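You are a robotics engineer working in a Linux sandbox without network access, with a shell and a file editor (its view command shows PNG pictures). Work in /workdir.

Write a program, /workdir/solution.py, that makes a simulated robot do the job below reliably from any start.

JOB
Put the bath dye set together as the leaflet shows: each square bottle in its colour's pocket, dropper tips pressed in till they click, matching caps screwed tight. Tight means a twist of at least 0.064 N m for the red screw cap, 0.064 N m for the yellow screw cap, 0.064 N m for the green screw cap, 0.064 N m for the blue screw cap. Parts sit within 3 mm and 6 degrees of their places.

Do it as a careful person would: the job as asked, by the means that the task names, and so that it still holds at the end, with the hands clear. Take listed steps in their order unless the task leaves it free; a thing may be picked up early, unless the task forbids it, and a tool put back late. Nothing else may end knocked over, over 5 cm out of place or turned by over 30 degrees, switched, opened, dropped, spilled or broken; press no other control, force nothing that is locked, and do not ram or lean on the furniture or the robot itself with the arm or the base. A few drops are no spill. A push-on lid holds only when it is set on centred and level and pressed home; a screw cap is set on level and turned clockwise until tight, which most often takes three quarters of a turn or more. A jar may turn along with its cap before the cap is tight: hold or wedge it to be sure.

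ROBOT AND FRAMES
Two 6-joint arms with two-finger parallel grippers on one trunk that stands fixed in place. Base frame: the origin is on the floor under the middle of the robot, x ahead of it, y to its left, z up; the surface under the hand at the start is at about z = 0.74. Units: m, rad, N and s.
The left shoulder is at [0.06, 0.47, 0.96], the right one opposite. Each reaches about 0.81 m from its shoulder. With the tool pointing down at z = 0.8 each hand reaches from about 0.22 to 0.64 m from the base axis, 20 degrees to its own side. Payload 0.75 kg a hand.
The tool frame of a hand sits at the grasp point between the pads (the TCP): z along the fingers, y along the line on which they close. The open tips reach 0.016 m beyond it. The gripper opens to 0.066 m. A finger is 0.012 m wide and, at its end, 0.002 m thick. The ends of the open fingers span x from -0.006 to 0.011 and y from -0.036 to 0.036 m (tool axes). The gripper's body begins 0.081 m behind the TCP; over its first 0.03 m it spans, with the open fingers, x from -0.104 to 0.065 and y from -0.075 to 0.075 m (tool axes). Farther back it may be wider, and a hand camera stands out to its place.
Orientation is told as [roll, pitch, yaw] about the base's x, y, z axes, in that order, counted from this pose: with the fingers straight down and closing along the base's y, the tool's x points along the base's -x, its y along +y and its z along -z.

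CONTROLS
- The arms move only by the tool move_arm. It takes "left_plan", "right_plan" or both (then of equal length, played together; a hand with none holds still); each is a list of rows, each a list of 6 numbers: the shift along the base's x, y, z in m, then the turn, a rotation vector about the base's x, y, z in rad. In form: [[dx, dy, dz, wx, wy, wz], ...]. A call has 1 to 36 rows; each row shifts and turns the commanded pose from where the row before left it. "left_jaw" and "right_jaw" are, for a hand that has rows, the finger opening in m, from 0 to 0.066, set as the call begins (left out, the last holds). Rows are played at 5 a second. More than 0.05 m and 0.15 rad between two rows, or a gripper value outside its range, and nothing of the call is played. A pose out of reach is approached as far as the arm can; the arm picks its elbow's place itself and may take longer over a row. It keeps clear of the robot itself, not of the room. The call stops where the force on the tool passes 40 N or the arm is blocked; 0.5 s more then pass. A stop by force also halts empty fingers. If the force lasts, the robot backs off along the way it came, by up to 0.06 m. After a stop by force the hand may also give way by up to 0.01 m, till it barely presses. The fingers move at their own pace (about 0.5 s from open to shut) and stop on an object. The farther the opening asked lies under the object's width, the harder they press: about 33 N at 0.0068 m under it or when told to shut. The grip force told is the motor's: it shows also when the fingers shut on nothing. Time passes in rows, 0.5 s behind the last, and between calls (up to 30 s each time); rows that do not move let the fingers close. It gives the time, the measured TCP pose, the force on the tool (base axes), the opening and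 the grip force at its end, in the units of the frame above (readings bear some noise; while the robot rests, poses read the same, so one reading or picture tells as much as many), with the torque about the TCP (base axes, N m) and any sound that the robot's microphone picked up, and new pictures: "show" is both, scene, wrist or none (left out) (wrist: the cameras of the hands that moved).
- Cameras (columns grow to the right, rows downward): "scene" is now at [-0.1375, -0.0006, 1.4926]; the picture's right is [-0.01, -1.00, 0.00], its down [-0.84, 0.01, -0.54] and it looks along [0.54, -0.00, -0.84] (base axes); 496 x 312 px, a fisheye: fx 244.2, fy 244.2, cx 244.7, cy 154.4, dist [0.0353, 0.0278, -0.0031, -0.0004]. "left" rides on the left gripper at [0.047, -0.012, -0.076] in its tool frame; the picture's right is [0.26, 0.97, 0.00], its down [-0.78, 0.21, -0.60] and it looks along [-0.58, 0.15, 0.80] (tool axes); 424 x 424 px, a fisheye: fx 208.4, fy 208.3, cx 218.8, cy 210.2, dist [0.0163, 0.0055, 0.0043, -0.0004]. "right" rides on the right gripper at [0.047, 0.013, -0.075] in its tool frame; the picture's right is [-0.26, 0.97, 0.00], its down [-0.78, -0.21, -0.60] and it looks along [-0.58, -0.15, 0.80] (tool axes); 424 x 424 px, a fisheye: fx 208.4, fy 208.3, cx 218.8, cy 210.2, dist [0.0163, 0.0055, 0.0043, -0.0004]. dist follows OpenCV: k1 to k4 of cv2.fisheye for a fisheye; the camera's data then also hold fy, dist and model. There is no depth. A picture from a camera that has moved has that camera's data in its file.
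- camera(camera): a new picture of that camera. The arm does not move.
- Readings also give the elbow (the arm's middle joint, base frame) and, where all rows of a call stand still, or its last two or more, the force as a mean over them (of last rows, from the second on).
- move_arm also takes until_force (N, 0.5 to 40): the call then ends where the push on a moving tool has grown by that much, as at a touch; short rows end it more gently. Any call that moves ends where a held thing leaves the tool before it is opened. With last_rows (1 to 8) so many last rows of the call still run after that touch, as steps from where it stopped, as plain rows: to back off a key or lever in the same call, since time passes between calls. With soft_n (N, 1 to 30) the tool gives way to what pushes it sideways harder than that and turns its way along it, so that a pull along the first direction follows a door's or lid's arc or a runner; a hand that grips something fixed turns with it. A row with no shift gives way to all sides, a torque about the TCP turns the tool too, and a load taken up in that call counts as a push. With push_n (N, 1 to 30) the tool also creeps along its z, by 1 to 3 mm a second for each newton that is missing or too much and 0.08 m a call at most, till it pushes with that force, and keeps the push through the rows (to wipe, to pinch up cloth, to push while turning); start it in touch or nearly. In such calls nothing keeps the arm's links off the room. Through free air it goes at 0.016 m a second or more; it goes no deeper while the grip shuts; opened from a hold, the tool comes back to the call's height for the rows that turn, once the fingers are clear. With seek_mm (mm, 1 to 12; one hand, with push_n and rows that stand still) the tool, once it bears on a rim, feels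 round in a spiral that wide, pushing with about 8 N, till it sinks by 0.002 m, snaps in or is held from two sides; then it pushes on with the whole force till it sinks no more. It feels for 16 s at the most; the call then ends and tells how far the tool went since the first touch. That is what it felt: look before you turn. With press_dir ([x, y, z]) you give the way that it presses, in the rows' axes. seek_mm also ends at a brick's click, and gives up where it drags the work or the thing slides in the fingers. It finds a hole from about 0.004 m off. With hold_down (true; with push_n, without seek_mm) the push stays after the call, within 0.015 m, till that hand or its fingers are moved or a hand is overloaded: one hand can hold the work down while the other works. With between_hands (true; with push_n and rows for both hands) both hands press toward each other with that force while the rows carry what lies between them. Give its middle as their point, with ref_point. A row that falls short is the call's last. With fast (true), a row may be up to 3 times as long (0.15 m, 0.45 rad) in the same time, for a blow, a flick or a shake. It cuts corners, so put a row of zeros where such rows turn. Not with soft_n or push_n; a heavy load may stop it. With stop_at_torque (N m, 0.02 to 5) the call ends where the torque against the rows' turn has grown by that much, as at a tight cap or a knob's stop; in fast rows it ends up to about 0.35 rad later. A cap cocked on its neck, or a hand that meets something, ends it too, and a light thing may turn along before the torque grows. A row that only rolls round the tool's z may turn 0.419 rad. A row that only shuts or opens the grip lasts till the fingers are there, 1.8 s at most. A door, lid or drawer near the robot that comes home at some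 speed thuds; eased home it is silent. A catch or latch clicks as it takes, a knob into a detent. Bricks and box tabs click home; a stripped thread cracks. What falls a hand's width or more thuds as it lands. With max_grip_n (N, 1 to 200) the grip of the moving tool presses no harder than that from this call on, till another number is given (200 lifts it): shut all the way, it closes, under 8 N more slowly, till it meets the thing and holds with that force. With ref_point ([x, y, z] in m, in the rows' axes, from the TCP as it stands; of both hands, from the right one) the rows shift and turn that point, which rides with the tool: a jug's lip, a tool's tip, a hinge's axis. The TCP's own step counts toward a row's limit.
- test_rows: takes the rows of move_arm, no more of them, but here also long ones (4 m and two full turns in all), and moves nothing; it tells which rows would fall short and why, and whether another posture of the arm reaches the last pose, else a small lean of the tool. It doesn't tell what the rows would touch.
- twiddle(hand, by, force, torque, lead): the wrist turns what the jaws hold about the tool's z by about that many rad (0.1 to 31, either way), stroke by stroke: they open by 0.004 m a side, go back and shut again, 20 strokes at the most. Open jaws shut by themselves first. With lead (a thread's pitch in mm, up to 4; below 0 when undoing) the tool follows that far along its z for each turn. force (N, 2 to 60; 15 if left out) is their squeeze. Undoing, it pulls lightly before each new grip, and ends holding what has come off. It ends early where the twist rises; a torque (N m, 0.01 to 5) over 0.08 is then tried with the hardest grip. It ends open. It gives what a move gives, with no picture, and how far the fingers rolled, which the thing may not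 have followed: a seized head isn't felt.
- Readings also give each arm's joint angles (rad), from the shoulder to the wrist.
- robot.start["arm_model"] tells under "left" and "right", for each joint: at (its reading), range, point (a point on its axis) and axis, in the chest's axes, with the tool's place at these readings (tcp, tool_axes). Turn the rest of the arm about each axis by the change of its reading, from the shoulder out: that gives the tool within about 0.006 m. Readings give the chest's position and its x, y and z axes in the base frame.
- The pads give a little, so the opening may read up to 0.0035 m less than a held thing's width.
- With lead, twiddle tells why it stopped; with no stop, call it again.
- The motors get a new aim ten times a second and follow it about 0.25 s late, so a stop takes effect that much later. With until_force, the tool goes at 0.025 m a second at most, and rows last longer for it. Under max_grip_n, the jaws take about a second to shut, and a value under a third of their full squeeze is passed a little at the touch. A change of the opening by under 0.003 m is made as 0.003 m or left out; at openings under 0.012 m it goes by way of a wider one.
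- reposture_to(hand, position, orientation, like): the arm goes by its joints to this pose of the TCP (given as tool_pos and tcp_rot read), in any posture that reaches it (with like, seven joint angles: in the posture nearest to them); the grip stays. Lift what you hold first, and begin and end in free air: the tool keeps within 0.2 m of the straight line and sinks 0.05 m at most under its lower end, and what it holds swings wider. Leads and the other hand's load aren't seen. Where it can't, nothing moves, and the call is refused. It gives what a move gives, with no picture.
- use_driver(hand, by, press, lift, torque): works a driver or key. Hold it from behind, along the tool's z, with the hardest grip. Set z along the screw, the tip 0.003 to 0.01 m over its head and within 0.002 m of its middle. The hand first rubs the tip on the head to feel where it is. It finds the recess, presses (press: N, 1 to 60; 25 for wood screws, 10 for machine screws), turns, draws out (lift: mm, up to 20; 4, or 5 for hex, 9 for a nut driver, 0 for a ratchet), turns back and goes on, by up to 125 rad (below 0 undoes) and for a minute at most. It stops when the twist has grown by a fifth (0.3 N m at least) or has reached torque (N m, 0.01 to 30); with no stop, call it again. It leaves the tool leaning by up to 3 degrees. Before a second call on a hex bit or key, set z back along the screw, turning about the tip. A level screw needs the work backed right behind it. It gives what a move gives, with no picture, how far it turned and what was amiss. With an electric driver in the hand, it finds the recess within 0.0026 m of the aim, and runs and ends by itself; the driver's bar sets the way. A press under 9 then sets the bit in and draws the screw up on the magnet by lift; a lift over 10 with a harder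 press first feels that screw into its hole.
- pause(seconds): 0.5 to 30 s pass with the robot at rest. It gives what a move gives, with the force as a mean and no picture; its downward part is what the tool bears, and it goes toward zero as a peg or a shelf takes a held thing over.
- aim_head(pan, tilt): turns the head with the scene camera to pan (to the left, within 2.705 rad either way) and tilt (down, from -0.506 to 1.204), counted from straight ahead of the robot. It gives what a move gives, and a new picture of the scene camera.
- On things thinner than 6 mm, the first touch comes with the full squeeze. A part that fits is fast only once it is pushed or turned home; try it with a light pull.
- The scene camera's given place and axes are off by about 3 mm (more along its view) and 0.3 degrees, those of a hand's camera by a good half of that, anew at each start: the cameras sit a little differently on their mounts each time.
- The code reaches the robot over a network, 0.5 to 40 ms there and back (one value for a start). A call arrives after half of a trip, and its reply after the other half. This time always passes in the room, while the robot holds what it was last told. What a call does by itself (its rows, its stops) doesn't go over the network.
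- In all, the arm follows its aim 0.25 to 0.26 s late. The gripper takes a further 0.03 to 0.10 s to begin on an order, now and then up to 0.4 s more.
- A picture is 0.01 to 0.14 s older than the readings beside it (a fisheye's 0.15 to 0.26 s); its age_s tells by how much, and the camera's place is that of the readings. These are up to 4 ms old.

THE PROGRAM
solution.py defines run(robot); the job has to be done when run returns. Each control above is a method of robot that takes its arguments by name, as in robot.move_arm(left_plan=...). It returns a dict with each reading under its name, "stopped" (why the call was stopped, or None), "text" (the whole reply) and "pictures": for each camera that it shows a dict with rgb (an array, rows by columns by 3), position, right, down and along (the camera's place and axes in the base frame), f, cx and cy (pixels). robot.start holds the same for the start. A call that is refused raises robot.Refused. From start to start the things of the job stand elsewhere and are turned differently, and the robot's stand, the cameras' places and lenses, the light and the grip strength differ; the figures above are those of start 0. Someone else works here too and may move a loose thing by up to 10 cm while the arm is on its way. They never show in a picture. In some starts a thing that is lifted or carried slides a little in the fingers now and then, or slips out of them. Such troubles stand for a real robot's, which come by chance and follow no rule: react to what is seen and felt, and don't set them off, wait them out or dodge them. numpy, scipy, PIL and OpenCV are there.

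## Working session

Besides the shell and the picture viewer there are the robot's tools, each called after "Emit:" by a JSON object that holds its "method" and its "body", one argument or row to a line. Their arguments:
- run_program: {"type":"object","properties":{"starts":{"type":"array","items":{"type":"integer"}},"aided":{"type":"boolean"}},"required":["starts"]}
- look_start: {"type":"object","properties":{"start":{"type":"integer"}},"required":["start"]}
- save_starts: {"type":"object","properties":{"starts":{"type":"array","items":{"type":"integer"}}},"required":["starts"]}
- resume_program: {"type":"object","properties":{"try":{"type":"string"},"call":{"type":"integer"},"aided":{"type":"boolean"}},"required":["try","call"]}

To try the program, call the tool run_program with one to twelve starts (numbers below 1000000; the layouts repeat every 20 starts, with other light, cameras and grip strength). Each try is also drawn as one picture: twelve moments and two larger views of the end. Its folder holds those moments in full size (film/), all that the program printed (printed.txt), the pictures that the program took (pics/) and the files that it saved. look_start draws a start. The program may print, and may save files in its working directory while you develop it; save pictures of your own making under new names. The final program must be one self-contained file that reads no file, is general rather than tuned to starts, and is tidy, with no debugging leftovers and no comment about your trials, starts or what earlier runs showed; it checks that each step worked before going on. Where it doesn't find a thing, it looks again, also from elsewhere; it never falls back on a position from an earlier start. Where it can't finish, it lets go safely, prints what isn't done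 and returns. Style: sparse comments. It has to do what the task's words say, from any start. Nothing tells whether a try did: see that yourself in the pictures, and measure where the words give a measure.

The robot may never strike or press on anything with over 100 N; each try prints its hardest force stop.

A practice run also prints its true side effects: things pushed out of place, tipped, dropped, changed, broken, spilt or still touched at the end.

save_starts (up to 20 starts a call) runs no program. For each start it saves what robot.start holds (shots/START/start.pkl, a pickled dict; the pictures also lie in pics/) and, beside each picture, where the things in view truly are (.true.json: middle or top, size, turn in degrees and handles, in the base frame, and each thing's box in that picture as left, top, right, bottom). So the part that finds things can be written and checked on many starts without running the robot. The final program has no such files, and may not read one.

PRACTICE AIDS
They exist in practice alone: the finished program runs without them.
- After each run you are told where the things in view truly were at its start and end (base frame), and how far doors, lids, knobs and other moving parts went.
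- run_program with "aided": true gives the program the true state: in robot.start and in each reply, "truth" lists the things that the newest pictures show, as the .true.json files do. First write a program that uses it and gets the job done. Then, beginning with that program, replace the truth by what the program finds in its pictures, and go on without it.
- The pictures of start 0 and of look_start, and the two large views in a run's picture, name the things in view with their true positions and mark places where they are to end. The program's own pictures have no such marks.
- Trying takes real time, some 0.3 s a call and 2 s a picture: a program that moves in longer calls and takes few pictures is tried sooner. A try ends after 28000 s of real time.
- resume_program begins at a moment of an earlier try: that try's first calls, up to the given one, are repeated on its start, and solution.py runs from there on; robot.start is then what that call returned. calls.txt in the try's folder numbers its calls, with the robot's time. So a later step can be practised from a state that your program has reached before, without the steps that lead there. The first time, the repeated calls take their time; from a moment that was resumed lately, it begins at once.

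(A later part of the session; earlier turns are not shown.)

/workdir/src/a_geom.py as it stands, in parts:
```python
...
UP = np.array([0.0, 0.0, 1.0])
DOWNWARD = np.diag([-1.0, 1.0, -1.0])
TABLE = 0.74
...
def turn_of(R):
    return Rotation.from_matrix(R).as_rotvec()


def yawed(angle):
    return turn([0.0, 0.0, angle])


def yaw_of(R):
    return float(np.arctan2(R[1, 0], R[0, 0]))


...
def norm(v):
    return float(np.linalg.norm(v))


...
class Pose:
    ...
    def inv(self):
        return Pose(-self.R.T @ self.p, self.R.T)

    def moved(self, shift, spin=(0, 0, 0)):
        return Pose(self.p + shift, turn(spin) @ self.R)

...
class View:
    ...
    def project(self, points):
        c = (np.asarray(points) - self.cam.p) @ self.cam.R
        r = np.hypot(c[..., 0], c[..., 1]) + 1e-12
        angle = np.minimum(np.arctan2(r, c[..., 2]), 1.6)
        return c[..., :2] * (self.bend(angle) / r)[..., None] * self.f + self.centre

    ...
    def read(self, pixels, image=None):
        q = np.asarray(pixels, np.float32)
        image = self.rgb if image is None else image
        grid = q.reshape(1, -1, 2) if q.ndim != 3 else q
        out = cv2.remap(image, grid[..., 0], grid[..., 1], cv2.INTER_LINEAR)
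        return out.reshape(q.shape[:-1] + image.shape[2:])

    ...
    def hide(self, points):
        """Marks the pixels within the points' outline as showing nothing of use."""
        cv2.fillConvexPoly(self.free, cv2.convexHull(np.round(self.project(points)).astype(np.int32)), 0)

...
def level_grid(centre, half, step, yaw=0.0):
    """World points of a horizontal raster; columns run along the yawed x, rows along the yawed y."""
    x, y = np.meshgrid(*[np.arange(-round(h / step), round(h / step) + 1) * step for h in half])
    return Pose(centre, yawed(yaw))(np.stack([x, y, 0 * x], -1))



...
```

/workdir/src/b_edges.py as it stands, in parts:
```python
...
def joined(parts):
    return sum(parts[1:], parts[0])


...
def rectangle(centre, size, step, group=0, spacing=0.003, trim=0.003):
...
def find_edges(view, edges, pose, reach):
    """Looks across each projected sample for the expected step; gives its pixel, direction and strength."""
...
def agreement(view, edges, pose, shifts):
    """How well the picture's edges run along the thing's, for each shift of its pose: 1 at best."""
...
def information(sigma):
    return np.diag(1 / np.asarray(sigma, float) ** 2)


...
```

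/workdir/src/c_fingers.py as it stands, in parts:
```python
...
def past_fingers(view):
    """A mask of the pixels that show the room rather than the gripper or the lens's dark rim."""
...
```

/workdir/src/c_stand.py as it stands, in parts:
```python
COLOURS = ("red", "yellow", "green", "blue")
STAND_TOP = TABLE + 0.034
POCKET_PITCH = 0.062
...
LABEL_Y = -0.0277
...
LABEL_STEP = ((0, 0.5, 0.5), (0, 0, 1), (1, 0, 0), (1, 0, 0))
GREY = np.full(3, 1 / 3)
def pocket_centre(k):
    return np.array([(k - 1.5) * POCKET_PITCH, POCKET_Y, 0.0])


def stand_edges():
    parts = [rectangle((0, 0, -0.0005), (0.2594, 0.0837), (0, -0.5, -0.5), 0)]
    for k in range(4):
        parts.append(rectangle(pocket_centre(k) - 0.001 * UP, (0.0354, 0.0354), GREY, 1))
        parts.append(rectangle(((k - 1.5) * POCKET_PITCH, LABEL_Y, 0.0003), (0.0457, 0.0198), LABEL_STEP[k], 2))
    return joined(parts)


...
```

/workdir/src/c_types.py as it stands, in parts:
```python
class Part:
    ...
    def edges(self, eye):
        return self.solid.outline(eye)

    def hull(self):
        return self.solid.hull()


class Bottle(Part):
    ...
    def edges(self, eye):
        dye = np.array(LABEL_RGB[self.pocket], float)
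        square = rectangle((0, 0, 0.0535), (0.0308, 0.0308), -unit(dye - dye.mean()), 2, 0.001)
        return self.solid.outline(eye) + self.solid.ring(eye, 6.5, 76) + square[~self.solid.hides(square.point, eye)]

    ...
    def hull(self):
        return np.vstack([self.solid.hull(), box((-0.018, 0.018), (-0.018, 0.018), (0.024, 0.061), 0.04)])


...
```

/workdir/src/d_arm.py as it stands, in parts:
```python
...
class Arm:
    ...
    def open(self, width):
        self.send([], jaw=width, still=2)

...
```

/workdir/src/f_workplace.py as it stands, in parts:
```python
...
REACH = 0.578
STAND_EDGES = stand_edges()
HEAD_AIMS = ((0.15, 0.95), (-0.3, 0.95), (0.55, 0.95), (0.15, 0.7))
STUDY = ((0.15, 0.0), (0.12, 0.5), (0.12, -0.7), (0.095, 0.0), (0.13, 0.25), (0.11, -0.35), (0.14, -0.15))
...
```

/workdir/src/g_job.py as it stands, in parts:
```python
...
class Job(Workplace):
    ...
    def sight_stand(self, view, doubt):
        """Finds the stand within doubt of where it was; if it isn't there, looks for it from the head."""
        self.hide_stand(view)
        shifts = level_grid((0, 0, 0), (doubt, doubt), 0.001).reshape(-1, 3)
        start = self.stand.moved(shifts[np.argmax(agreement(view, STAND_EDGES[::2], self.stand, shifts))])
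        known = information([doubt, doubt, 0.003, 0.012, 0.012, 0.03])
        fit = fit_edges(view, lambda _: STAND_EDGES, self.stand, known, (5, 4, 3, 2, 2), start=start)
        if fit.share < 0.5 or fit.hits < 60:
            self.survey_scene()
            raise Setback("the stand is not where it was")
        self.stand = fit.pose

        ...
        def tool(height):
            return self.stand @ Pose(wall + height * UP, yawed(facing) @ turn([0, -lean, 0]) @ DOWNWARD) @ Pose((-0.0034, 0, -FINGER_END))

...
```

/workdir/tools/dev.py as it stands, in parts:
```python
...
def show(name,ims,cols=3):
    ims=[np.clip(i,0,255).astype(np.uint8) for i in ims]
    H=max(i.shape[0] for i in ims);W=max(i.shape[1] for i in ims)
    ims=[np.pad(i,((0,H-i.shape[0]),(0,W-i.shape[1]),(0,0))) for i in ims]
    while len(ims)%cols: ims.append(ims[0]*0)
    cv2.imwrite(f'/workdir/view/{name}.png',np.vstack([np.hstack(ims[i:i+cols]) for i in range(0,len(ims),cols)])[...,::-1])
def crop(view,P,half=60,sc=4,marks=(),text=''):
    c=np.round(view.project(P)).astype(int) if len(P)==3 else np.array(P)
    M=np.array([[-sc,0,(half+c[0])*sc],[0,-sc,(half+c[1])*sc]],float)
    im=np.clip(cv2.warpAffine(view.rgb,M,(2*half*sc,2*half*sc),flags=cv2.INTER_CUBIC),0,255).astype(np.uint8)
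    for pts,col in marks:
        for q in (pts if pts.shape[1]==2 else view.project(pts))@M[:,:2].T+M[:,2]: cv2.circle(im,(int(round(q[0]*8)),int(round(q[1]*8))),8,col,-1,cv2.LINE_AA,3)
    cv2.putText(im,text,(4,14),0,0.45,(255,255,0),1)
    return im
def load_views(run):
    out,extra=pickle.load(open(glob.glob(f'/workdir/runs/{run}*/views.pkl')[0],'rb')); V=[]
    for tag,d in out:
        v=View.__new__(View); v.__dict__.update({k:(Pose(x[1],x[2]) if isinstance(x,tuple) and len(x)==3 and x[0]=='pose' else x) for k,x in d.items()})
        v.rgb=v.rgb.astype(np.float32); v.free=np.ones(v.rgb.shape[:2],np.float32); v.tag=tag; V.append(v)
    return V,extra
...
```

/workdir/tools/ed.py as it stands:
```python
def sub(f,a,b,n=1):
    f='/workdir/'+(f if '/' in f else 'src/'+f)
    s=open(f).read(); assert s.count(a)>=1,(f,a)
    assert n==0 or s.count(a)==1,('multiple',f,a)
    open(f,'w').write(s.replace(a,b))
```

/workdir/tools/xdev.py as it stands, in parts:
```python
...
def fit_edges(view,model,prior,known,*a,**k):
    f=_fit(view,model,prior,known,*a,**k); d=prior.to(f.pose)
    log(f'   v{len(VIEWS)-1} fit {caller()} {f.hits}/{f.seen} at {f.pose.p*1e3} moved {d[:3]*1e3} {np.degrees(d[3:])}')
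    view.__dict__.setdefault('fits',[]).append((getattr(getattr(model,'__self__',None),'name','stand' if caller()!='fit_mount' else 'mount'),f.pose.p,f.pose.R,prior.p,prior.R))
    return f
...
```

View /workdir/view/f.png

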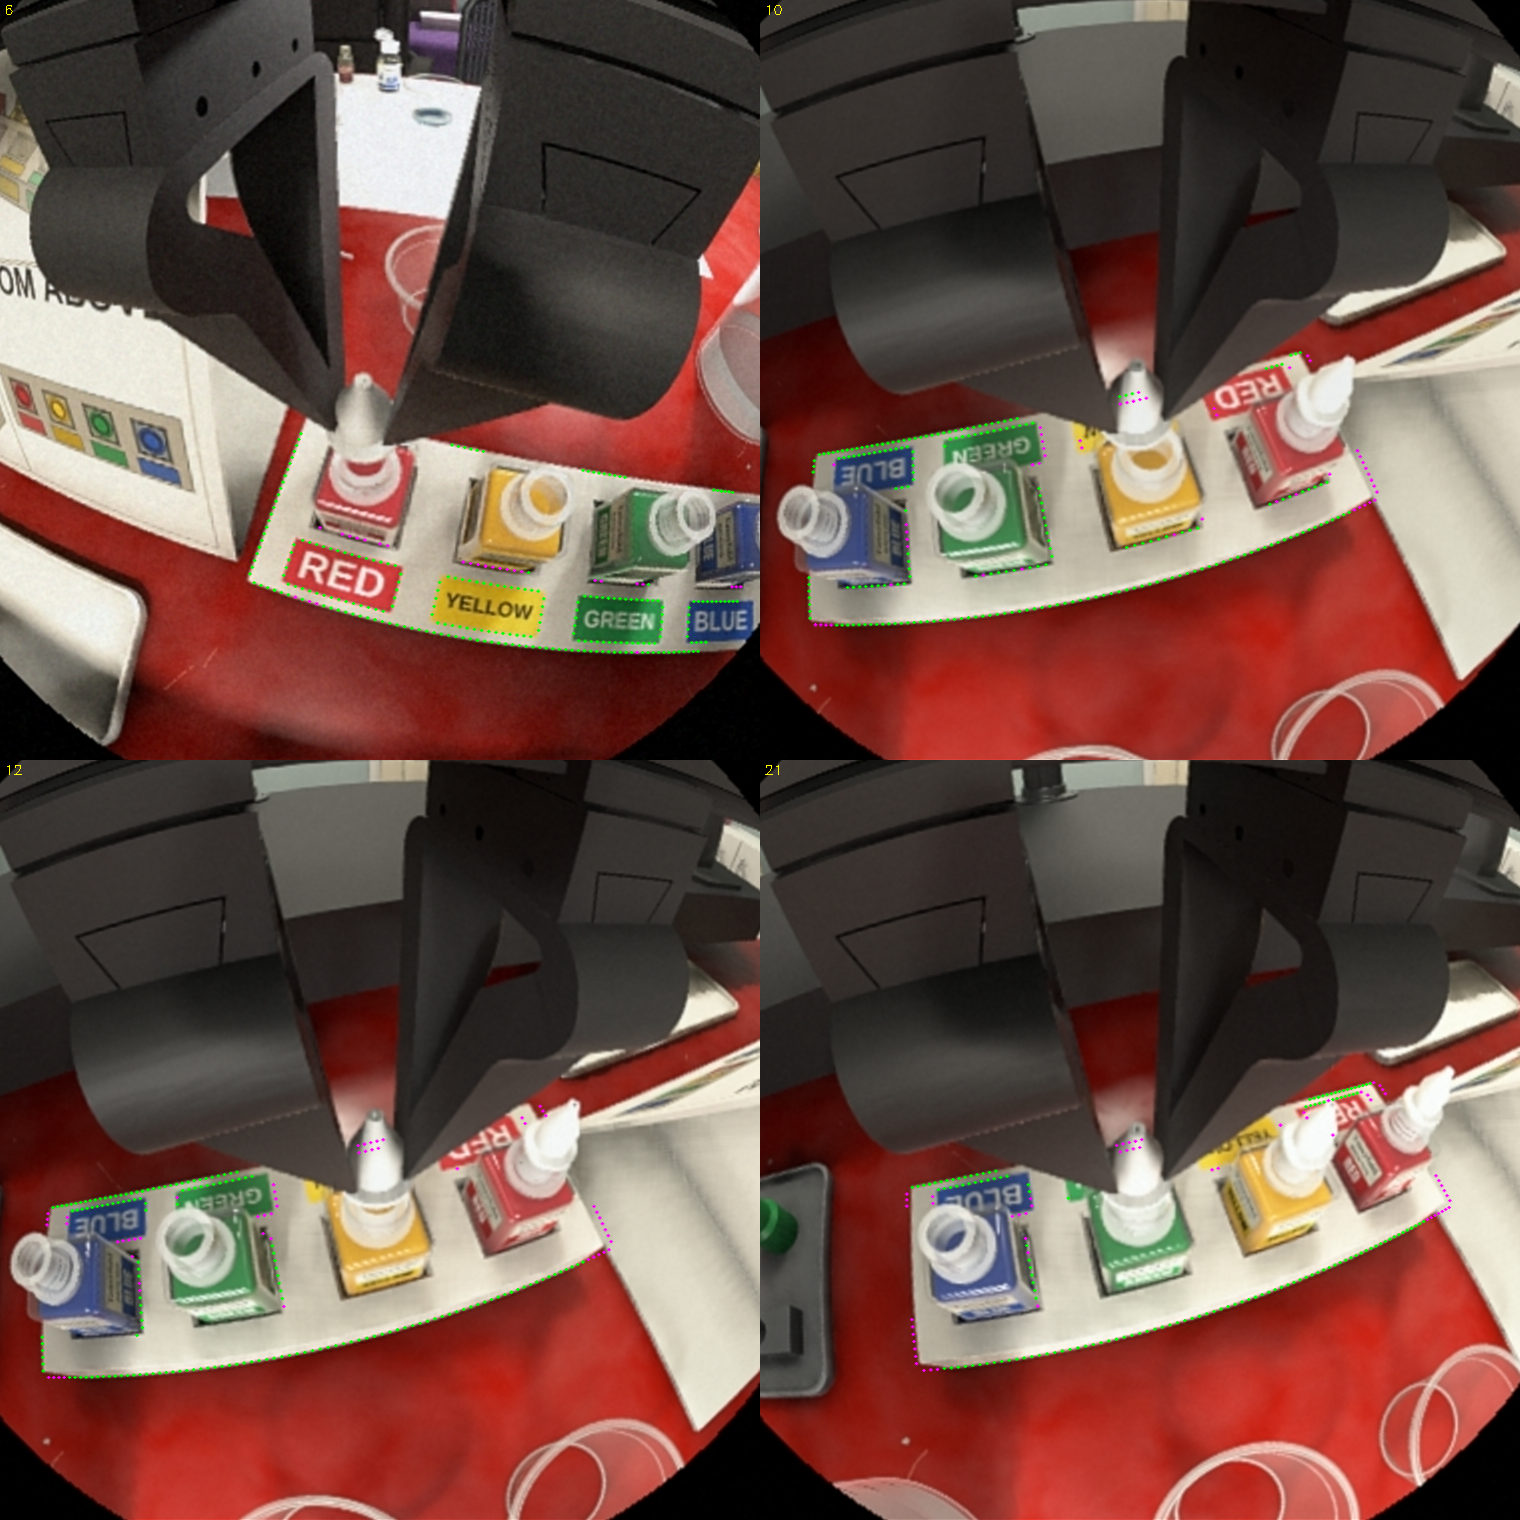

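```bash
cd /workdir && cat > /tmp/p1.py <<'EOF'
exec(open('tools/ed.py').read())
sub('c_stand.py','''def stand_edges():
    parts = [rectangle((0, 0, -0.0005), (0.2594, 0.0837), (0, -0.5, -0.5), 0)]
    for k in range(4):
        parts.append(rectangle(pocket_centre(k) - 0.001 * UP, (0.0354, 0.0354), GREY, 1))
        parts.append(rectangle(((k - 1.5) * POCKET_PITCH, LABEL_Y, 0.0003), (0.0457, 0.0198), LABEL_STEP[k], 2))
    return joined(parts)
''','''def stand_edges(eye):
    """The stand's pockets, labels and outline; where a side shows, the outline runs along its foot."""
    outline = rectangle((0, 0, -0.0005), (0.2594, 0.0837), (0, -0.5, -0.5), 0)
    outline.point[((eye - outline.point) * outline.normal).sum(1) > 0, 2] = TABLE - STAND_TOP + 0.0005
    parts = [outline]
    for k in range(4):
        parts.append(rectangle(pocket_centre(k) - 0.001 * UP, (0.0354, 0.0354), GREY, 1))
        parts.append(rectangle(((k - 1.5) * POCKET_PITCH, LABEL_Y, 0.0003), (0.0457, 0.0198), LABEL_STEP[k], 2))
    return joined(parts)
''')
sub('c_stand.py','lambda _: STAND_EDGES','stand_edges')
sub('f_workplace.py','lambda _: STAND_EDGES','stand_edges')
sub('f_workplace.py','STAND_EDGES = stand_edges()\n','')
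sub('g_job.py','lambda _: STAND_EDGES','stand_edges')
sub('g_job.py','''        start = self.stand.moved(shifts[np.argmax(agreement(view, STAND_EDGES[::2], self.stand, shifts))])''','''        edges = stand_edges(self.stand.inv()(view.cam.p))
        start = self.stand.moved(shifts[np.argmax(agreement(view, edges[::2], self.stand, shifts))])''')
EOF
python3 /tmp/p1.py
cat > tools/k13.py <<'EOF'
exec(open('/workdir/tools/dev.py').read())
V,_=load_views(sys.argv[1]); ims=[]
ref=None
for i,v in enumerate(V):
    fs=[f for f in getattr(v,'fits',[]) if f[0]=='stand']
    if not fs or v.tool is None: continue
    if len(sys.argv)>2 and str(i) not in sys.argv[2:]: continue
    f=fs[-1]; old=Pose(f[1],f[2]); prior=Pose((*old.p[:2],0.774),yawed(yaw_of(old.R)))
    v.free=past_fingers(v)
    if v.tag=='place':
        T={t['name']:t for t in v.truth}
        for k,c in enumerate(COLOURS):
            b=Bottle(c); s=prior@Pose(pocket_centre(k)+b.seat*UP)
            t=T.get(c+' stock bottle')
            if sys.argv[1]=='023' or (t and norm(np.array(t['centre'])[:2]-s.p[:2])<0.02 and t['centre'][2]<0.79): v.hide(s(b.hull()))
        part=[p for p in [s(c) for s in (Bottle,Tip,Cap) for c in COLOURS] if p.name==v.load][0]
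        v.hide((v.tool@v.held)(part.hull()))
    doubt=0.012
    shifts=level_grid((0,0,0),(doubt,doubt),0.001).reshape(-1,3)
    e=stand_edges(prior.inv()(v.cam.p))
    st=prior.moved(shifts[np.argmax(agreement(v,e[::2],prior,shifts))])
    fit=fit_edges(v,stand_edges,prior,information([doubt,doubt,0.003,0.012,0.012,0.03]),(5,4,3,2,2),start=st)
    P=fit.pose
    print(i,v.tag,v.side,'yaw %.0f'%np.degrees(yaw_of(v.tool.R@DOWNWARD)),f'{fit.hits}/{fit.seen}',P.p*1e3,np.degrees(turn_of(yawed(-yaw_of(P.R))@P.R))[:2],'%.1f'%np.degrees(yaw_of(P.R)),'old',old.p*1e3,'eye',P.inv()(v.cam.p)*1e3)
    if len(sys.argv)>2:
        e=stand_edges(P.inv()(v.cam.p))
        found,across,strength,seen=find_edges(v,e,P,2)
        at=v.project(P(e.point)); good=seen&(strength>5)&(np.linalg.norm(found-at,axis=1)<0.8)
        ims.append(crop(v,(212,190),190,2,[(at[good],(0,255,0)),(at[seen&~good],(255,0,255))],str(i)))
if ims: show('f',ims,2)
EOF
python3 tools/k13.py 023 | head -50; python3 tools/k13.py 019
```

```text
6 place left yaw -3 248/251 [332.54 -30.72 774.03] [0.05 0.14] -93.3 old [332.54 -30.71 774.04] eye [-79.99 -37.19 178.45]
7 place left yaw -3 235/236 [332.5  -30.71 774.04] [0.02 0.08] -93.3 old [332.5  -30.72 774.06] eye [-79.87 -35.51 167.13]
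10 place right yaw 177 208/228 [335.01 -29.63 774.4 ] [ 0.08 -0.03] -93.5 old [336.97 -27.8  777.67] eye [-13.52  51.5  171.49]
11 place right yaw 177 192/207 [334.85 -29.19 774.47] [-0.01 -0.07] -93.5 old [337.37 -31.29 778.27] eye [-18.65  56.45 166.47]
12 place right yaw 176 189/214 [334.94 -29.69 774.64] [ 0.02 -0.07] -93.5 old [337.91 -27.34 778.87] eye [-15.22  57.52 169.91]
13 place right yaw 176 193/214 [334.68 -29.58 774.52] [ 0.01 -0.05] -93.5 old [337.83 -27.13 779.03] eye [-17.87  57.82 165.9 ]
14 place right yaw 176 188/209 [334.36 -30.47 773.79] [ 0.34 -0.09] -93.6 old [338.57 -26.67 779.73] eye [-20.3   62.33 168.28]
15 place right yaw 176 187/216 [334.74 -29.31 774.52] [ 0.01 -0.03] -93.5 old [338.23 -26.55 779.6 ] eye [-19.    59.46 170.42]
16 place right yaw 176 190/211 [334.78 -29.95 774.27] [ 0.23 -0.07] -93.5 old [338.65 -26.86 779.55] eye [-20.5   61.33 167.58]
17 place right yaw 177 202/224 [334.91 -29.83 774.43] [ 0.11 -0.12] -93.5 old [337.86 -27.55 778.66] eye [-18.9   56.98 168.32]
20 place right yaw 177 201/216 [335.08 -29.6  774.71] [ 0.14 -0.02] -93.4 old [337.3  -32.18 778.07] eye [ 45.48  55.51 171.79]
21 place right yaw 177 197/202 [334.96 -29.4  774.99] [0.12 0.01] -93.5 old [338.19 -29.38 779.44] eye [ 47.46  59.84 170.09]
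22 place right yaw 177 190/201 [335.02 -29.66 774.71] [0.17 0.01] -93.4 old [338.08 -32.59 779.01] eye [ 44.55  60.32 171.99]
23 place right yaw 177 210/214 [335.17 -29.82 774.72] [0.2  0.01] -93.5 old [338.45 -29.82 779.22] eye [ 47.56  60.41 173.56]
24 place right yaw 177 165/182 [335.07 -29.89 774.7 ] [0.16 0.03] -93.5 old [338.73 -32.79 779.27] eye [ 44.94  63.53 168.6 ]
25 place right yaw 176 186/194 [335.31 -29.63 774.89] [0.17 0.07] -93.5 old [339.06 -29.7  779.55] eye [ 50.19  62.66 168.02]
26 place right yaw 176 175/192 [335.2  -29.64 774.57] [0.17 0.15] -93.5 old [338.91 -32.57 779.22] eye [ 42.1   63.67 168.89]
27 place right yaw 177 188/202 [335.31 -29.86 774.69] [0.2  0.05] -93.4 old [338.45 -33.12 778.87] eye [ 47.22  60.16 167.04]
28 place right yaw 176 169/177 [335.13 -29.77 774.98] [0.11 0.01] -93.5 old [339.5  -29.86 780.16] eye [ 47.85  66.03 167.91]
29 place right yaw 176 181/200 [335.08 -29.84 774.33] [0.15 0.01] -93.5 old [339.03 -33.25 779.75] eye [ 45.54  65.65 178.59]
30 place right yaw 177 181/197 [334.95 -30.11 774.65] [0.19 0.  ] -93.4 old [338.6  -33.47 779.53] eye [ 49.1   63.35 172.12]
31 place right yaw 177 179/190 [335.13 -29.95 774.97] [0.17 0.07] -93.6 old [339.2  -30.07 779.93] eye [ 48.97  64.47 169.69]
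32 place right yaw 176 185/197 [335.03 -29.7  774.66] [0.13 0.09] -93.5 old [338.49 -32.65 779.14] eye [ 45.55  62.45 171.39]
33 place right yaw 176 193/216 [335.03 -29.76 774.58] [0.13 0.07] -93.5 old [338.93 -28.77 779.07] eye [ 47.91  63.47 169.98]
34 place right yaw 177 178/193 [335.05 -29.55 774.93] [0.09 0.1 ] -93.5 old [338.78 -31.37 779.14] eye [ 45.6   64.36 173.23]
35 place right yaw 176 173/192 [335.2  -29.68 774.57] [0.12 0.07] -93.5 old [339.18 -32.63 779.2 ] eye [ 44.7   65.27 169.11]
36 place right yaw 177 192/206 [335.18 -29.72 774.83] [0.14 0.03] -93.4 old [338.74 -33.14 779.37] eye [ 46.31  63.07 172.8 ]
37 place right yaw 176 174/181 [334.97 -29.85 774.56] [0.09 0.01] -93.4 old [339.65 -29.93 779.94] eye [ 47.93  67.96 171.  ]
38 place right yaw 177 197/210 [335.3  -29.9  774.57] [0.12 0.04] -93.4 old [339.16 -32.97 779.59] eye [ 44.46  65.49 181.64]
39 place right yaw 177 168/187 [335.11 -30.09 774.42] [0.15 0.08] -93.5 old [339.22 -33.55 779.35] eye [ 48.08  65.75 167.75]
40 place right yaw 177 171/189 [334.96 -29.93 774.63] [0.14 0.17] -93.4 old [338.97 -33.43 779.66] eye [ 47.31  65.66 173.06]
41 place right yaw 176 181/197 [335.1  -29.91 774.66] [0.13 0.11] -93.5 old [338.74 -33.28 779.27] eye [ 49.03  63.42 171.13]
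42 place right yaw 176 156/172 [334.96 -29.94 774.56] [0.14 0.11] -93.5 old [339.13 -33.24 779.42] eye [ 48.15  66.19 167.53]
43 place right yaw 177 160/178 [335.34 -29.85 774.7 ] [0.11 0.09] -93.5 old [339.47 -32.94 779.79] eye [ 49.55  65.6  168.62]
44 place right yaw 177 161/180 [334.95 -29.73 774.68] [0.16 0.09] -93.4 old [338.91 -35.53 779.54] eye [ 46.31  66.36 171.07]
45 place right yaw 177 181/199 [335.26 -29.58 775.01] [0.2 0.1] -93.5 old [338.36 -35.4  779.16] eye [ 50.16  61.46 172.43]
46 place right yaw 176 152/170 [335.36 -29.99 774.71] [0.15 0.13] -93.5 old [339.63 -34.14 779.94] eye [ 50.59  66.62 167.65]
47 place right yaw 177 192/206 [335.28 -30.19 774.51] [ 0.1  -0.02] -93.5 old [338.91 -34.1  779.68] eye [ 49.85  64.47 183.28]
48 place right yaw 177 171/187 [335.05 -29.93 774.69] [0.15 0.06] -93.5 old [338.81 -33.77 779.64] eye [ 49.58  63.84 169.32]
49 place right yaw 177 163/181 [335.04 -30.13 774.64] [0.17 0.09] -93.4 old [338.77 -33.82 779.41] eye [ 48.5   63.63 168.35]
50 place right yaw 176 173/188 [335.34 -29.98 774.62] [0.18 0.04] -93.5 old [338.81 -33.64 779.39] eye [ 49.52  62.44 172.19]
51 place right yaw 177 154/171 [335.28 -29.92 774.69] [0.16 0.12] -93.5 old [339.18 -33.7  779.67] eye [ 47.55  64.57 167.09]
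52 place right yaw 176 162/179 [334.92 -30.04 774.74] [0.24 0.09] -93.5 old [338.62 -33.55 779.59] eye [ 49.6   63.53 169.09]
53 place right yaw 176 172/181 [335.05 -29.81 774.85] [0.12 0.03] -93.5 old [338.81 -29.9  779.5 ] eye [ 47.92  62.91 170.34]
54 place right yaw 176 180/194 [335.04 -29.78 774.74] [0.11 0.09] -93.5 old [338.1  -32.34 778.72] eye [ 45.59  60.14 170.53]
55 place right yaw 177 164/173 [335.29 -29.59 774.81] [0.13 0.05] -93.5 old [339.26 -29.77 779.5 ] eye [ 47.46  64.29 169.36]
56 place right yaw 177 194/206 [335.2  -29.96 774.38] [ 0.13 -0.02] -93.5 old [338.51 -33.03 779.07] eye [ 45.01  62.45 182.  ]
57 place right yaw 176 186/206 [335.28 -30.32 774.4 ] [0.12 0.03] -93.5 old [338.88 -29.41 778.69] eye [ 48.94  61.83 171.29]
58 place right yaw 176 160/177 [335.35 -29.86 774.63] [ 0.15 -0.01] -93.5 old [338.77 -31.83 778.28] eye [ 45.39  62.32 167.24]
59 place right yaw 177 169/183 [335.15 -29.57 774.76] [0.14 0.08] -93.5 old [339.08 -28.71 778.81] eye [ 45.31  63.72 166.18]
1 calibrate left yaw -3 490/534 [333.25 -33.03 770.82] [0.35 0.44] -92.1 old [333.23 -33.06 770.8 ] eye [-12.25 -24.54 230.48]
2 calibrate left yaw 25 424/476 [333.18 -31.05 773.91] [0.04 0.12] -93.6 old [333.17 -31.06 773.91] eye [ 18.05  -8.15 193.88]
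3 calibrate left yaw -44 471/484 [333.   -30.6  774.43] [-0.21  0.06] -93.4 old [333.01 -30.61 774.43] eye [-17.37 -29.68 186.14]
4 calibrate left yaw 14 440/483 [332.84 -31.38 774.  ] [-0.13  0.04] -93.2 old [332.86 -31.39 773.99] eye [ 16.4   -8.31 174.84]
6 calibrate right yaw -3 482/534 [329.67 -36.8  772.29] [-0.96 -0.25] -92.1 old [329.77 -36.81 772.09] eye [-18.91 -14.71 229.02]
7 calibrate right yaw -33 463/481 [334.61 -29.37 773.72] [-0.19  0.04] -93.7 old [334.63 -29.38 773.7 ] eye [-21.33  -9.08 192.94]
8 calibrate right yaw 37 453/496 [334.39 -29.02 773.57] [0.06 0.13] -93.7 old [334.38 -29.02 773.58] eye [  0.85 -22.94 197.45]
9 calibrate right yaw -4 513/534 [334.44 -30.09 773.98] [-0.27  0.  ] -93.4 old [334.45 -30.09 773.96] eye [-15.95 -15.17 176.03]
15 place left yaw 87 189/196 [332.23 -30.77 774.57] [-0.26 -0.13] -93.6 old [332.23 -30.77 774.57] eye [-51.06  18.33 144.4 ]
16 place left yaw 87 185/191 [332.08 -30.95 774.68] [-0.22 -0.13] -93.5 old [332.11 -30.95 774.68] eye [-50.39  20.11 138.79]
20 place left yaw 87 202/212 [332.31 -31.2  774.41] [-0.2  -0.16] -93.5 old [332.37 -31.19 774.35] eye [  8.6   20.95 145.28]
21 place left yaw 87 202/211 [332.39 -31.02 774.41] [-0.14 -0.19] -93.5 old [332.45 -31.02 774.31] eye [ 10.69  21.29 138.89]
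22 place left yaw 87 203/212 [332.3  -31.19 774.69] [-0.19 -0.24] -93.4 old [332.36 -31.19 774.6 ] eye [ 10.35  19.53 138.97]
30 place right yaw 87 232/248 [334.6  -29.89 774.5 ] [ 0.06 -0.07] -93.5 old [334.67 -29.87 774.63] eye [ 76.51  -5.54 155.38]
31 place right yaw 87 222/235 [334.69 -30.06 774.45] [-0.04 -0.11] -93.5 old [334.73 -30.06 774.52] eye [ 75.95  -5.71 139.96]
39 place right yaw 87 143/179 [334.87 -30.33 774.57] [-0.   -0.08] -93.5 old [334.91 -30.31 774.61] eye [139.01  -6.91 158.56]
40 place right yaw 87 154/167 [334.7  -29.97 775.03] [ 0.04 -0.07] -93.4 old [334.73 -29.92 775.08] eye [139.83  -5.48 138.88]Traceback (most recent call last):
  File "/workdir/tools/k13.py", line 24, in <module>
    print(i,v.tag,v.side,'yaw %.0f'%np.degrees(yaw_of(v.tool.R@DOWNWARD)),f'{fit.hits}/{fit.seen}',P.p*1e3,np.degrees(turn_of(yawed(-yaw_of(P.R))@P.R))[:2],'%.1f'%np.degrees(yaw_of(P.R)),'old',old.p*1e3,'eye',P.inv()(v.cam.p)*1e3)
    ~~~~~^^^^^^^^^^^^^^^^^^^^^^^^^^^^^^^^^^^^^^^^^^^^^^^^^^^^^^^^^^^^^^^^^^^^^^^^^^^^^^^^^^^^^^^^^^^^^^^^^^^^^^^^^^^^^^^^^^^^^^^^^^^^^^^^^^^^^^^^^^^^^^^^^^^^^^^^^^^^^^^^^^^^^^^^^^^^^^^^^^^^^^^^^^^^^^^^^^^^^^^^^^^^^^^^^^^^^^^^^^^^^
BrokenPipeError: [Errno 32] Broken pipe
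```

```bash
cd /workdir && sed -n 28,135p runs/023_start7/printed.txt | cut -c1-230
```

```text
[380 426.6] == pick left dropper tip of the red bottle [261.43  58.17 750.8 ] yaw 0.0
[382 432.6]    open left p [217.99 400.39 986.34] F [1.1, 2.1, -0.4] Mz -0.02 gap 32.2 g 0.2
[386 437.8]       scan dropper tip red 0.018 [(0.87, [261.0, 58.0])]
[386 437.8]    v4 fit sight 99/102 at [260.72  57.73 752.08] moved [ 0.07 -0.44  1.28] [-0.04 -0.04  0.  ]
[386 437.8]       in tool [47.31 -0.81 67.51] dropper tip [0.26, 0.059, 0.756] y91 t0; dropper tip [0.334, -0.329, 0.764] y-90 t0; dropper tip [0.334, -0.385, 0.764] y-90 t0; dropper tip [0.333, -0.442, 0.764] y-90 t0
[388 440.2]    settled left p [263.14  58.07 797.27] err [-0.98  0.35 -0.81] [-0.04  0.06 -0.1 ] F [3.5, -5.9, -1.9] Mz -0.01 gap 32.2 g 0.1
[390 441.3]       scan dropper tip red 0.005 [(0.82, [259.0, 58.0])]
[390 441.3]    v5 fit sight 87/102 at [260.05  57.72 751.6 ] moved [-0.67 -0.01 -0.48] [ 0.   -0.12 -0.  ]
[390 441.3]       in tool [ 2.54 -0.12 45.77] 
[395 446.1]    settled left p [262.89  58.16 770.22] err [-0.56  0.43 -0.88] [ 0.21 -0.08 -0.05] F [0.8, 0.3, -2.1] Mz -0.04 gap 32.2 g 0.0
[396 447.7]    shut left p [263.42  56.57 770.72] F [1.4, -1.1, 0.5] Mz 0.05 gap 11.7 g 24.0
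[397 449.0] == place left dropper tip of the red bottle [260.05  57.72 751.6 ] yaw -0.0
[400 452.3]    v6 fit sight_load 24/33 at [342.61  60.76 856.62] moved [-0.58  0.06 -0.69] [-0.    0.04 -0.  ]
[400 452.3]       held [ 3.45  0.02 19.31] [ 0.    0.04 -0.  ] | [([0.343, 0.061, 0.862], 0)]
[400 452.3]    v6 fit sight_stand 247/272 at [332.54 -30.71 774.04] moved [-2.19 -0.79 -1.05] [ 0.21 -0.09  0.15]
[401 453.4]    settled left p [347.95  60.86 865.02] err [-0.78 -0.42  1.45] [0.24 0.15 0.03] F [0.2, 0.5, 1.7] Mz -0.01 gap 11.7 g 23.6
[403 454.5]    v7 fit sight_load 24/34 at [344.38  61.34 845.74] moved [-0.3  -0.06  0.32] [0.01 0.1  0.  ]
[403 454.5]       held [ 3.75 -0.05 18.99] [ 0.    0.14 -0.  ] | [([0.345, 0.062, 0.85], 0)]
[403 454.5]    v7 fit sight_stand 234/235 at [332.5  -30.72 774.06] moved [-0.04 -0.01  0.02] [-0.03 -0.   -0.06]
[407 457.6]    settled left p [349.27  61.28 861.62] err [ 0.22 -0.1   0.4 ] [-0.08 -0.03 -0.08] F [-0.1, 2.4, -3.1] Mz -0.03 gap 11.7 g 23.6
[409 459.1]       bear 0 left p [347.08  62.07 854.82] err [-1.98  0.66 -0.49] [ 0.27  0.01 -0.06] F [-2.9, 3.8, 1.3] Mz 0.03 gap 11.7 g 24.0 q5 0.93
[410 459.9]       bear 0 left p [347.8   62.27 851.83] err [-1.27  0.86 -0.48] [ 0.34  0.12 -0.05] F [-2.4, 2.9, 1.3] Mz 0.01 gap 11.7 g 23.7 q5 0.93
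[411 460.6]       bear 0 left p [348.1   61.97 850.23] err [-0.96  0.56  0.92] [ 0.34  0.12 -0.05] F [-1.7, 1.5, 1.6] Mz 0.02 gap 11.7 g 23.8 q5 0.93
[412 461.4]       bear 0 left p [348.02  61.56 849.34] err [-1.05  0.16  3.03] [ 0.16  0.12 -0.05] F [-4.2, 2.2, 4.6] Mz -0.01 gap 11.7 g 23.5 q5 0.93
[413 462.1]       bear 0 left p [349.03  60.78 849.13] err [-0.03 -0.63  5.82] [-0.07 -0.1  -0.05] F [-1.8, 1.4, 9.7] Mz 0.05 gap 11.7 g 23.9 q5 0.93
[413 462.1]    lowered left 6.1 left p [349.03  60.78 849.13] err [-0.03 -0.63  6.11] [-0.07 -0.1  -0.05] F [-1.8, 1.4, 9.7] Mz 0.05 gap 11.7 g 23.9
[414 462.9]       bear 8 left p [348.63  60.97 849.04] err [-0.43 -0.43 -0.1 ] [-0.07  0.02 -0.05] F [-0.5, 0.9, 8.4] Mz 0.02 gap 11.7 g 24.4 q5 0.93
[415 463.6] move_arm TEXT heard: snap
[415 463.6]       bear 11 left p [348.23  61.16 848.04] err [-0.83 -0.24 -1.  ] [-0.01  0.13  0.07] F [2.2, -2.1, 13.4] Mz -0.01 gap 11.7 g 23.6 q5 0.93
[417 465.3]    open left p [348.52  61.47 849.04] F [-2.4, 3.1, -0.7] Mz 0.01 gap 26.7 g 0.2
[418 466.9] SNAP dropper tip of the yellow bottle
[418 466.9] == pick right dropper tip of the yellow bottle [ 340.62 -330.34  754.8 ] yaw 0.0
[422 478.9]       scan dropper tip yellow 0.018 [(0.8, [338.0, -329.0])]
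[422 478.9]    v8 fit sight 90/100 at [ 338.4  -329.07  758.4 ] moved [ 0.07 -0.26  3.6 ] [-0.02 -0.05 -0.  ]
[422 478.9]       in tool [47.03 -0.74 61.84] dropper tip [0.345, 0.062, 0.834] y87 t0; dropper tip [0.334, -0.329, 0.764] y-90 t0; dropper tip [0.334, -0.385, 0.764] y-90 t0; dropper tip [0.333, -0.442, 0.764] y-90 t0
[425 482.6]    settled right p [ 333.2  -328.82  801.51] err [-1.8   0.26 -2.89] [-0.24  0.36  0.32] F [1.4, 0.4, 2.7] Mz 0.04 gap 31.7 g 0.1
[427 483.7]       scan dropper tip yellow 0.005 [(0.87, [338.0, -329.0])]
[427 483.7]    v9 fit sight 90/101 at [ 338.78 -329.37  759.39] moved [ 0.38 -0.3   0.99] [-0.01 -0.05  0.  ]
[427 483.7]       in tool [ 6.37  0.24 41.77] 
[431 488.0]    settled right p [ 334.9  -329.3   777.51] err [-0.48  0.08 -1.37] [-0.1   0.29  0.05] F [-3.9, -1.2, 2.2] Mz 0.01 gap 31.7 g 0.1
[432 489.6]    shut right p [ 335.81 -330.28  777.02] F [-3.9, -2.0, 1.3] Mz 0.0 gap 11.7 g 24.3
[433 491.1] == place right dropper tip of the yellow bottle [ 338.78 -329.37  759.39] yaw -180.0
[436 496.0]    v10 fit sight_load 23/40 at [341.7  -2.9 850.6] moved [-0.46  0.16  0.76] [-0.    0.12 -0.  ]
[436 496.0]       held [ 3.5  -0.13 17.35] [-0.01 -0.12  0.  ] | [([0.339, -0.003, 0.855], 1)]
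[436 496.0]    v10 fit sight_stand 220/259 at [336.97 -27.8  777.67] moved [4.47 2.92 3.61] [-0.21  0.32 -0.12]
[439 498.7]    settled right p [343.53   3.81 862.98] err [ 0.3   0.87 -1.94] [-0.12  0.19  0.12] F [5.6, 9.3, -1.2] Mz -0.01 gap 11.7 g 24.0
[441 499.7]    v11 fit sight_load 25/40 at [347.06   3.33 845.53] moved [-0.1   0.13 -0.09] [ 0.    0.09 -0.  ]
[441 499.7]       held [ 3.39 -0.25 17.44] [-0.01 -0.21  0.  ] | [([0.344, 0.003, 0.85], 0)]
[441 499.7]    v11 fit sight_stand 165/214 at [337.37 -31.29 778.27] moved [ 0.4  -3.49  0.6 ] [-0.22  0.25  0.03]
[445 502.9]    settled right p [344.45   0.6  863.2 ] err [ 0.42  0.96 -0.27] [ 0.38 -0.21  0.11] F [2.5, 2.8, 1.7] Mz 0.02 gap 11.7 g 24.3
[447 504.3]       bear 0 right p [342.29  -1.91 857.21] err [-1.58 -1.45 -0.11] [-0.45  0.45 -0.32] F [-0.9, -1.1, 2.1] Mz 0.01 gap 11.7 g 24.2 q5 -2.09
[448 505.1]       bear 0 right p [343.26  -0.08 854.86] err [-0.61  0.38  0.54] [ 0.    0.1  -0.43] F [3.5, 3.3, 11.6] Mz -0.02 gap 11.7 g 23.9 q5 -2.09
[449 505.8]       bear 0 right p [343.55   0.33 854.58] err [-0.32  0.79  3.26] [ 0.12 -0.08 -0.43] F [3.4, 4.0, 14.4] Mz 0.0 gap 11.7 g 23.7 q5 -2.08
[449 505.8]    lowered left 9.3 right p [343.55   0.33 854.58] err [-0.32  0.79  9.31] [ 0.12 -0.08 -0.43] F [3.4, 4.0, 14.4] Mz 0.0 gap 11.7 g 23.7
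[450 506.6]       bear 8 right p [342.86  -0.26 854.59] err [-1.06  0.17  0.01] [-0.11 -0.18 -0.42] F [-0.1, -0.8, 10.1] Mz 0.01 gap 11.7 g 24.5 q5 -2.08
[451 507.3]       bear 11 right p [342.45  -0.46 853.99] err [-1.46 -0.03 -0.6 ] [-0.11 -0.18 -0.42] F [-0.7, -0.9, 12.7] Mz 0.05 gap 11.7 g 23.6 q5 -2.08
[452 508.2]       bear 14 right p [341.75  -0.45 852.89] err [-2.16 -0.02 -1.1 ] [-0.11 -0.18 -0.35] F [1.5, 1.8, 18.1] Mz 0.03 gap 11.7 g 23.8 q5 -2.08
[453 508.9]       bear 17 right p [341.85  -0.65 852.9 ] err [-2.06 -0.21  0.01] [-0.17 -0.29 -0.35] F [2.3, 3.6, 19.5] Mz 0.04 gap 11.7 g 24.1 q5 -2.08
[454 509.7]       bear 20 right p [341.75  -0.64 852.7 ] err [-2.16 -0.21 -0.2 ] [-0.17 -0.29 -0.35] F [1.5, 5.3, 23.3] Mz 0.01 gap 11.7 g 24.2 q5 -2.08
[455 510.4]       bear 23 right p [341.75  -0.64 852.61] err [-2.17 -0.21 -0.09] [-0.06 -0.41 -0.23] F [4.3, 7.7, 26.9] Mz 0.02 gap 11.7 g 24.1 q5 -2.08
[456 511.4]       bear 26 right p [341.25  -1.24 852.72] err [-2.66 -0.8   0.1 ] [-0.06 -0.47 -0.11] F [0.9, 3.3, 30.1] Mz 0.04 gap 11.7 g 23.4 q5 -2.08
[457 512.1]       bear 29 right p [341.25  -1.23 852.73] err [-2.67 -0.79  0.01] [-0.06 -0.58 -0.11] F [0.9, 5.4, 28.4] Mz 0.02 gap 11.7 g 23.6 q5 -2.08
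[459 514.8]    settled right p [344.17  -0.73 865.95] err [ 0.12 -0.38  0.48] [ 0.1   0.2  -0.13] F [0.8, 0.9, -2.7] Mz 0.03 gap 11.7 g 23.9
[461 515.9]    v12 fit sight_load 16/38 at [347.29  -0.64 850.02] moved [-0.22  0.02  0.65] [ 0.   -0.01  0.  ]
[461 515.9]       held [ 3.16 -0.25 16.8 ] [-0.01 -0.2   0.  ] | [([0.345, -0.001, 0.855], 6)]
[461 515.9]    v12 fit sight_stand 164/208 at [337.91 -27.34 778.87] moved [0.55 3.95 0.6 ] [ 0.29  0.31 -0.06]
[465 519.2]    settled right p [346.04   3.79 862.76] err [ 0.74  0.65 -0.77] [ 0.04 -0.12 -0.03] F [-6.3, -8.8, -1.8] Mz -0.02 gap 11.7 g 24.6
[467 520.7]       bear 0 right p [346.44   2.99 860.96] err [ 1.41 -0.14  3.12] [ 0.32 -0.13 -0.02] F [0.4, 0.7, -1.6] Mz -0.01 gap 11.6 g 22.8 q5 -2.10
[468 521.5]       bear 0 right p [346.44   3.08 862.15] err [ 1.41 -0.05  7.3 ] [ 0.33 -0.01 -0.09] F [1.8, 3.2, 0.1] Mz 0.03 gap 11.6 g 23.8 q5 -2.10
[469 522.2]       bear 0 right p [347.42   4.2  862.19] err [ 2.39  1.07 10.34] [ 0.61 -0.31 -0.09] F [3.6, 5.9, 0.5] Mz 0.02 gap 11.6 g 24.0 q5 -2.10
[470 523.0]       bear 0 right p [347.81   5.21 861.91] err [ 2.78  2.08 13.06] [ 0.89 -0.43 -0.09] F [3.1, 4.3, 1.6] Mz 0.02 gap 11.6 g 24.3 q5 -2.10
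[471 523.7]       bear 0 right p [348.39   6.52 861.84] err [ 3.36  3.39 15.99] [ 1.23 -0.67 -0.09] F [3.4, 5.5, 1.8] Mz 0.01 gap 11.6 g 23.9 q5 -2.10
[472 524.5]       bear 0 right p [348.58   6.83 861.45] err [ 3.55  3.7  16.12] [ 1.28 -0.78 -0.09] F [2.7, 4.8, 1.7] Mz 0.02 gap 11.6 g 23.1 q5 -2.10
[472 524.5]    lowered left 16.1 right p [348.58   6.83 861.45] err [ 3.55  3.7  16.12] [ 1.28 -0.78 -0.09] F [2.7, 4.8, 1.7] Mz 0.02 gap 11.6 g 23.1
[475 527.1]    settled right p [343.95   2.27 863.02] err [ 0.13 -0.96 -2.54] [-0.18  0.23 -0.03] F [6.4, 8.4, -0.5] Mz -0.03 gap 11.6 g 23.7
[477 528.1]    v13 fit sight_load 28/38 at [347.02   1.91 846.91] moved [ 0.05 -0.15  0.74] [-0.  -0.1  0. ]
[477 528.1]       held [ 3.21 -0.1  16.06] [-0.01 -0.1   0.  ] | [([0.344, 0.001, 0.851], 5)]
[477 528.1]    v13 fit sight_stand 151/186 at [337.83 -27.13 779.03] moved [-0.08  0.21  0.16] [ 0.08  0.04 -0.04]
[481 531.3]    settled right p [343.25   2.87 861.7 ] err [-0.53 -0.6  -1.32] [-0.32  0.2   0.19] F [-0.3, 0.7, -3.2] Mz -0.04 gap 11.7 g 23.7
[483 533.0]       bear 0 right p [343.63   3.18 861.84] err [ 0.13 -0.31  3.12] [ 0.25 -0.1  -0.04] F [1.8, 2.9, -0.5] Mz 0.03 gap 11.7 g 24.4 q5 -2.09
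[484 533.8]       bear 0 right p [344.91   3.99 861.98] err [1.42 0.51 6.25] [ 0.64 -0.39 -0.04] F [3.9, 6.8, -0.9] Mz 0.0 gap 11.7 g 23.8 q5 -2.09
[485 534.5]       bear 0 right p [345.5    5.21 861.71] err [2.   1.72 8.98] [ 0.93 -0.57 -0.1 ] F [4.7, 7.7, 1.2] Mz 0.04 gap 11.7 g 23.9 q5 -2.09
[486 535.2]       bear 0 right p [345.79   5.01 860.21] err [ 2.3   1.52 10.49] [ 1.04 -0.63 -0.09] F [0.9, 2.7, -0.5] Mz 0.01 gap 11.7 g 23.9 q5 -2.09
[487 536.0]       bear 0 right p [346.18   5.82 860.04] err [ 2.68  2.33 13.31] [ 1.32 -0.81 -0.09] F [3.2, 6.0, 1.1] Mz 0.01 gap 11.7 g 24.4 q5 -2.09
[488 536.8]       bear 0 right p [346.18   5.73 858.44] err [ 2.68  2.24 13.61] [ 1.32 -0.81 -0.08] F [3.2, 4.8, 0.7] Mz -0.03 gap 11.7 g 24.1 q5 -2.09
[488 536.8]    lowered left 13.6 right p [346.18   5.73 858.44] err [ 2.68  2.24 13.61] [ 1.32 -0.81 -0.08] F [3.2, 4.8, 0.7] Mz -0.03 gap 11.7 g 24.1
[489 538.1]    settled right p [347.34   3.97 864.93] err [ 0.54  0.68 -0.04] [ 0.13  0.01 -0.13] F [-6.3, -9.7, -0.7] Mz -0.03 gap 11.6 g 24.2
[491 539.1]    v14 fit sight_load 30/39 at [350.49   3.75 849.24] moved [ 0.09 -0.12  0.23] [ 0.01 -0.03 -0.  ]
[491 539.1]       held [ 3.31  0.01 15.83] [-0.   -0.07  0.  ] | [([0.348, 0.003, 0.853], 5)]
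[491 539.1]    v14 fit sight_stand 147/181 at [338.57 -26.67 779.73] moved [0.74 0.46 0.71] [ 0.01  0.19 -0.02]
[492 540.1]    settled right p [347.34   3.75 864.61] err [-0.37 -0.09  1.18] [ 0.07  0.02 -0.11] F [1.2, 2.1, 2.3] Mz -0.04 gap 11.7 g 23.8
[494 541.6]       bear 0 right p [348.26   2.87 859.51] err [ 0.88 -0.99  0.27] [-0.17  0.03  0.2 ] F [1.9, 1.5, 2.4] Mz -0.03 gap 11.6 g 23.3 q5 -2.11
[495 542.3]       bear 0 right p [348.45   3.38 855.61] err [ 1.07 -0.48 -0.62] [-0.17  0.03  0.22] F [0.5, 1.0, 2.1] Mz 0.05 gap 11.6 g 23.5 q5 -2.11
[496 543.1]       bear 0 right p [348.74   3.89 853.61] err [1.36 0.03 0.38] [-0.06  0.03  0.22] F [0.2, 1.6, 6.0] Mz 0.02 gap 11.6 g 24.0 q5 -2.11
[497 543.8]       bear 0 right p [349.23   4.7  853.63] err [1.85 0.84 3.39] [ 0.11 -0.09  0.16] F [2.1, 2.4, 14.1] Mz 0.01 gap 11.7 g 24.3 q5 -2.10
[497 543.8]    lowered left 8.4 right p [349.23   4.7  853.63] err [1.85 0.84 8.39] [ 0.11 -0.09  0.16] F [2.1, 2.4, 14.1] Mz 0.01 gap 11.7 g 24.3
[498 544.6]       bear 8 right p [349.33   4.7  853.63] err [1.86 0.84 0.  ] [ 0.11 -0.09  0.16] F [2.3, 5.1, 17.0] Mz 0.0 gap 11.7 g 23.9 q5 -2.10
[499 545.3]       bear 11 right p [349.14   3.89 853.42] err [ 1.67  0.04 -0.2 ] [ 0.11 -0.09  0.16] F [4.3, 6.9, 18.5] Mz 0.0 gap 11.7 g 24.1 q5 -2.11
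[500 546.0]       bear 14 right p [349.34   3.69 853.32] err [ 1.87 -0.16 -0.1 ] [ 0.11 -0.09  0.16] F [4.3, 7.8, 19.5] Mz -0.01 gap 11.7 g 24.2 q5 -2.11
[501 546.8]       bear 17 right p [349.45   3.39 853.41] err [ 1.98 -0.47  0.09] [-0.    0.03  0.1 ] F [-2.5, -3.9, 17.0] Mz 0.0 gap 11.7 g 24.4 q5 -2.11
[502 547.5]       bear 20 right p [349.54   3.39 853.32] err [ 2.07 -0.46 -0.09] [ 0.05 -0.09  0.11] F [3.2, 3.1, 20.4] Mz -0.01 gap 11.7 g 24.1 q5 -2.11
[503 548.3]       bear 23 right p [349.55   3.19 853.22] err [ 2.08 -0.66 -0.1 ] [-0.06 -0.08  0.11] F [-1.7, -1.7, 19.0] Mz 0.03 gap 11.7 g 23.7 q5 -2.11
[504 549.0]       bear 26 right p [349.75   3.1  853.13] err [ 2.28 -0.75 -0.09] [-0.18 -0.2   0.11] F [-0.5, -1.7, 22.5] Mz 0.0 gap 11.7 g 24.0 q5 -2.10
[505 549.8]       bear 29 right p [350.14   3.22 852.96] err [ 2.67 -0.64 -0.17] [-0.07 -0.43  0.12] F [5.0, 9.6, 30.5] Mz 0.02 gap 11.7 g 24.2 q5 -2.10
[507 552.5]    settled right p [345.34   3.34 866.59] err [-0.82  0.9   1.13] [ 0.24  0.19 -0.05] F [-0.6, -2.2, -2.9] Mz 0.03 gap 11.6 g 23.9
[509 553.5]    v15 fit sight_load 15/39 at [348.57   4.04 851.73] moved [ 0.03 -0.   -0.29] [-0.    0.03  0.  ]
[509 553.5]       held [ 3.31  0.01 15.83] [-0.   -0.07  0.  ] | [([0.346, 0.003, 0.857], 1)]
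[509 553.5]    v15 fit sight_stand 153/196 at [338.23 -26.55 779.6 ] moved [-0.34  0.12 -0.13] [ 0.05 -0.01  0.03]
```

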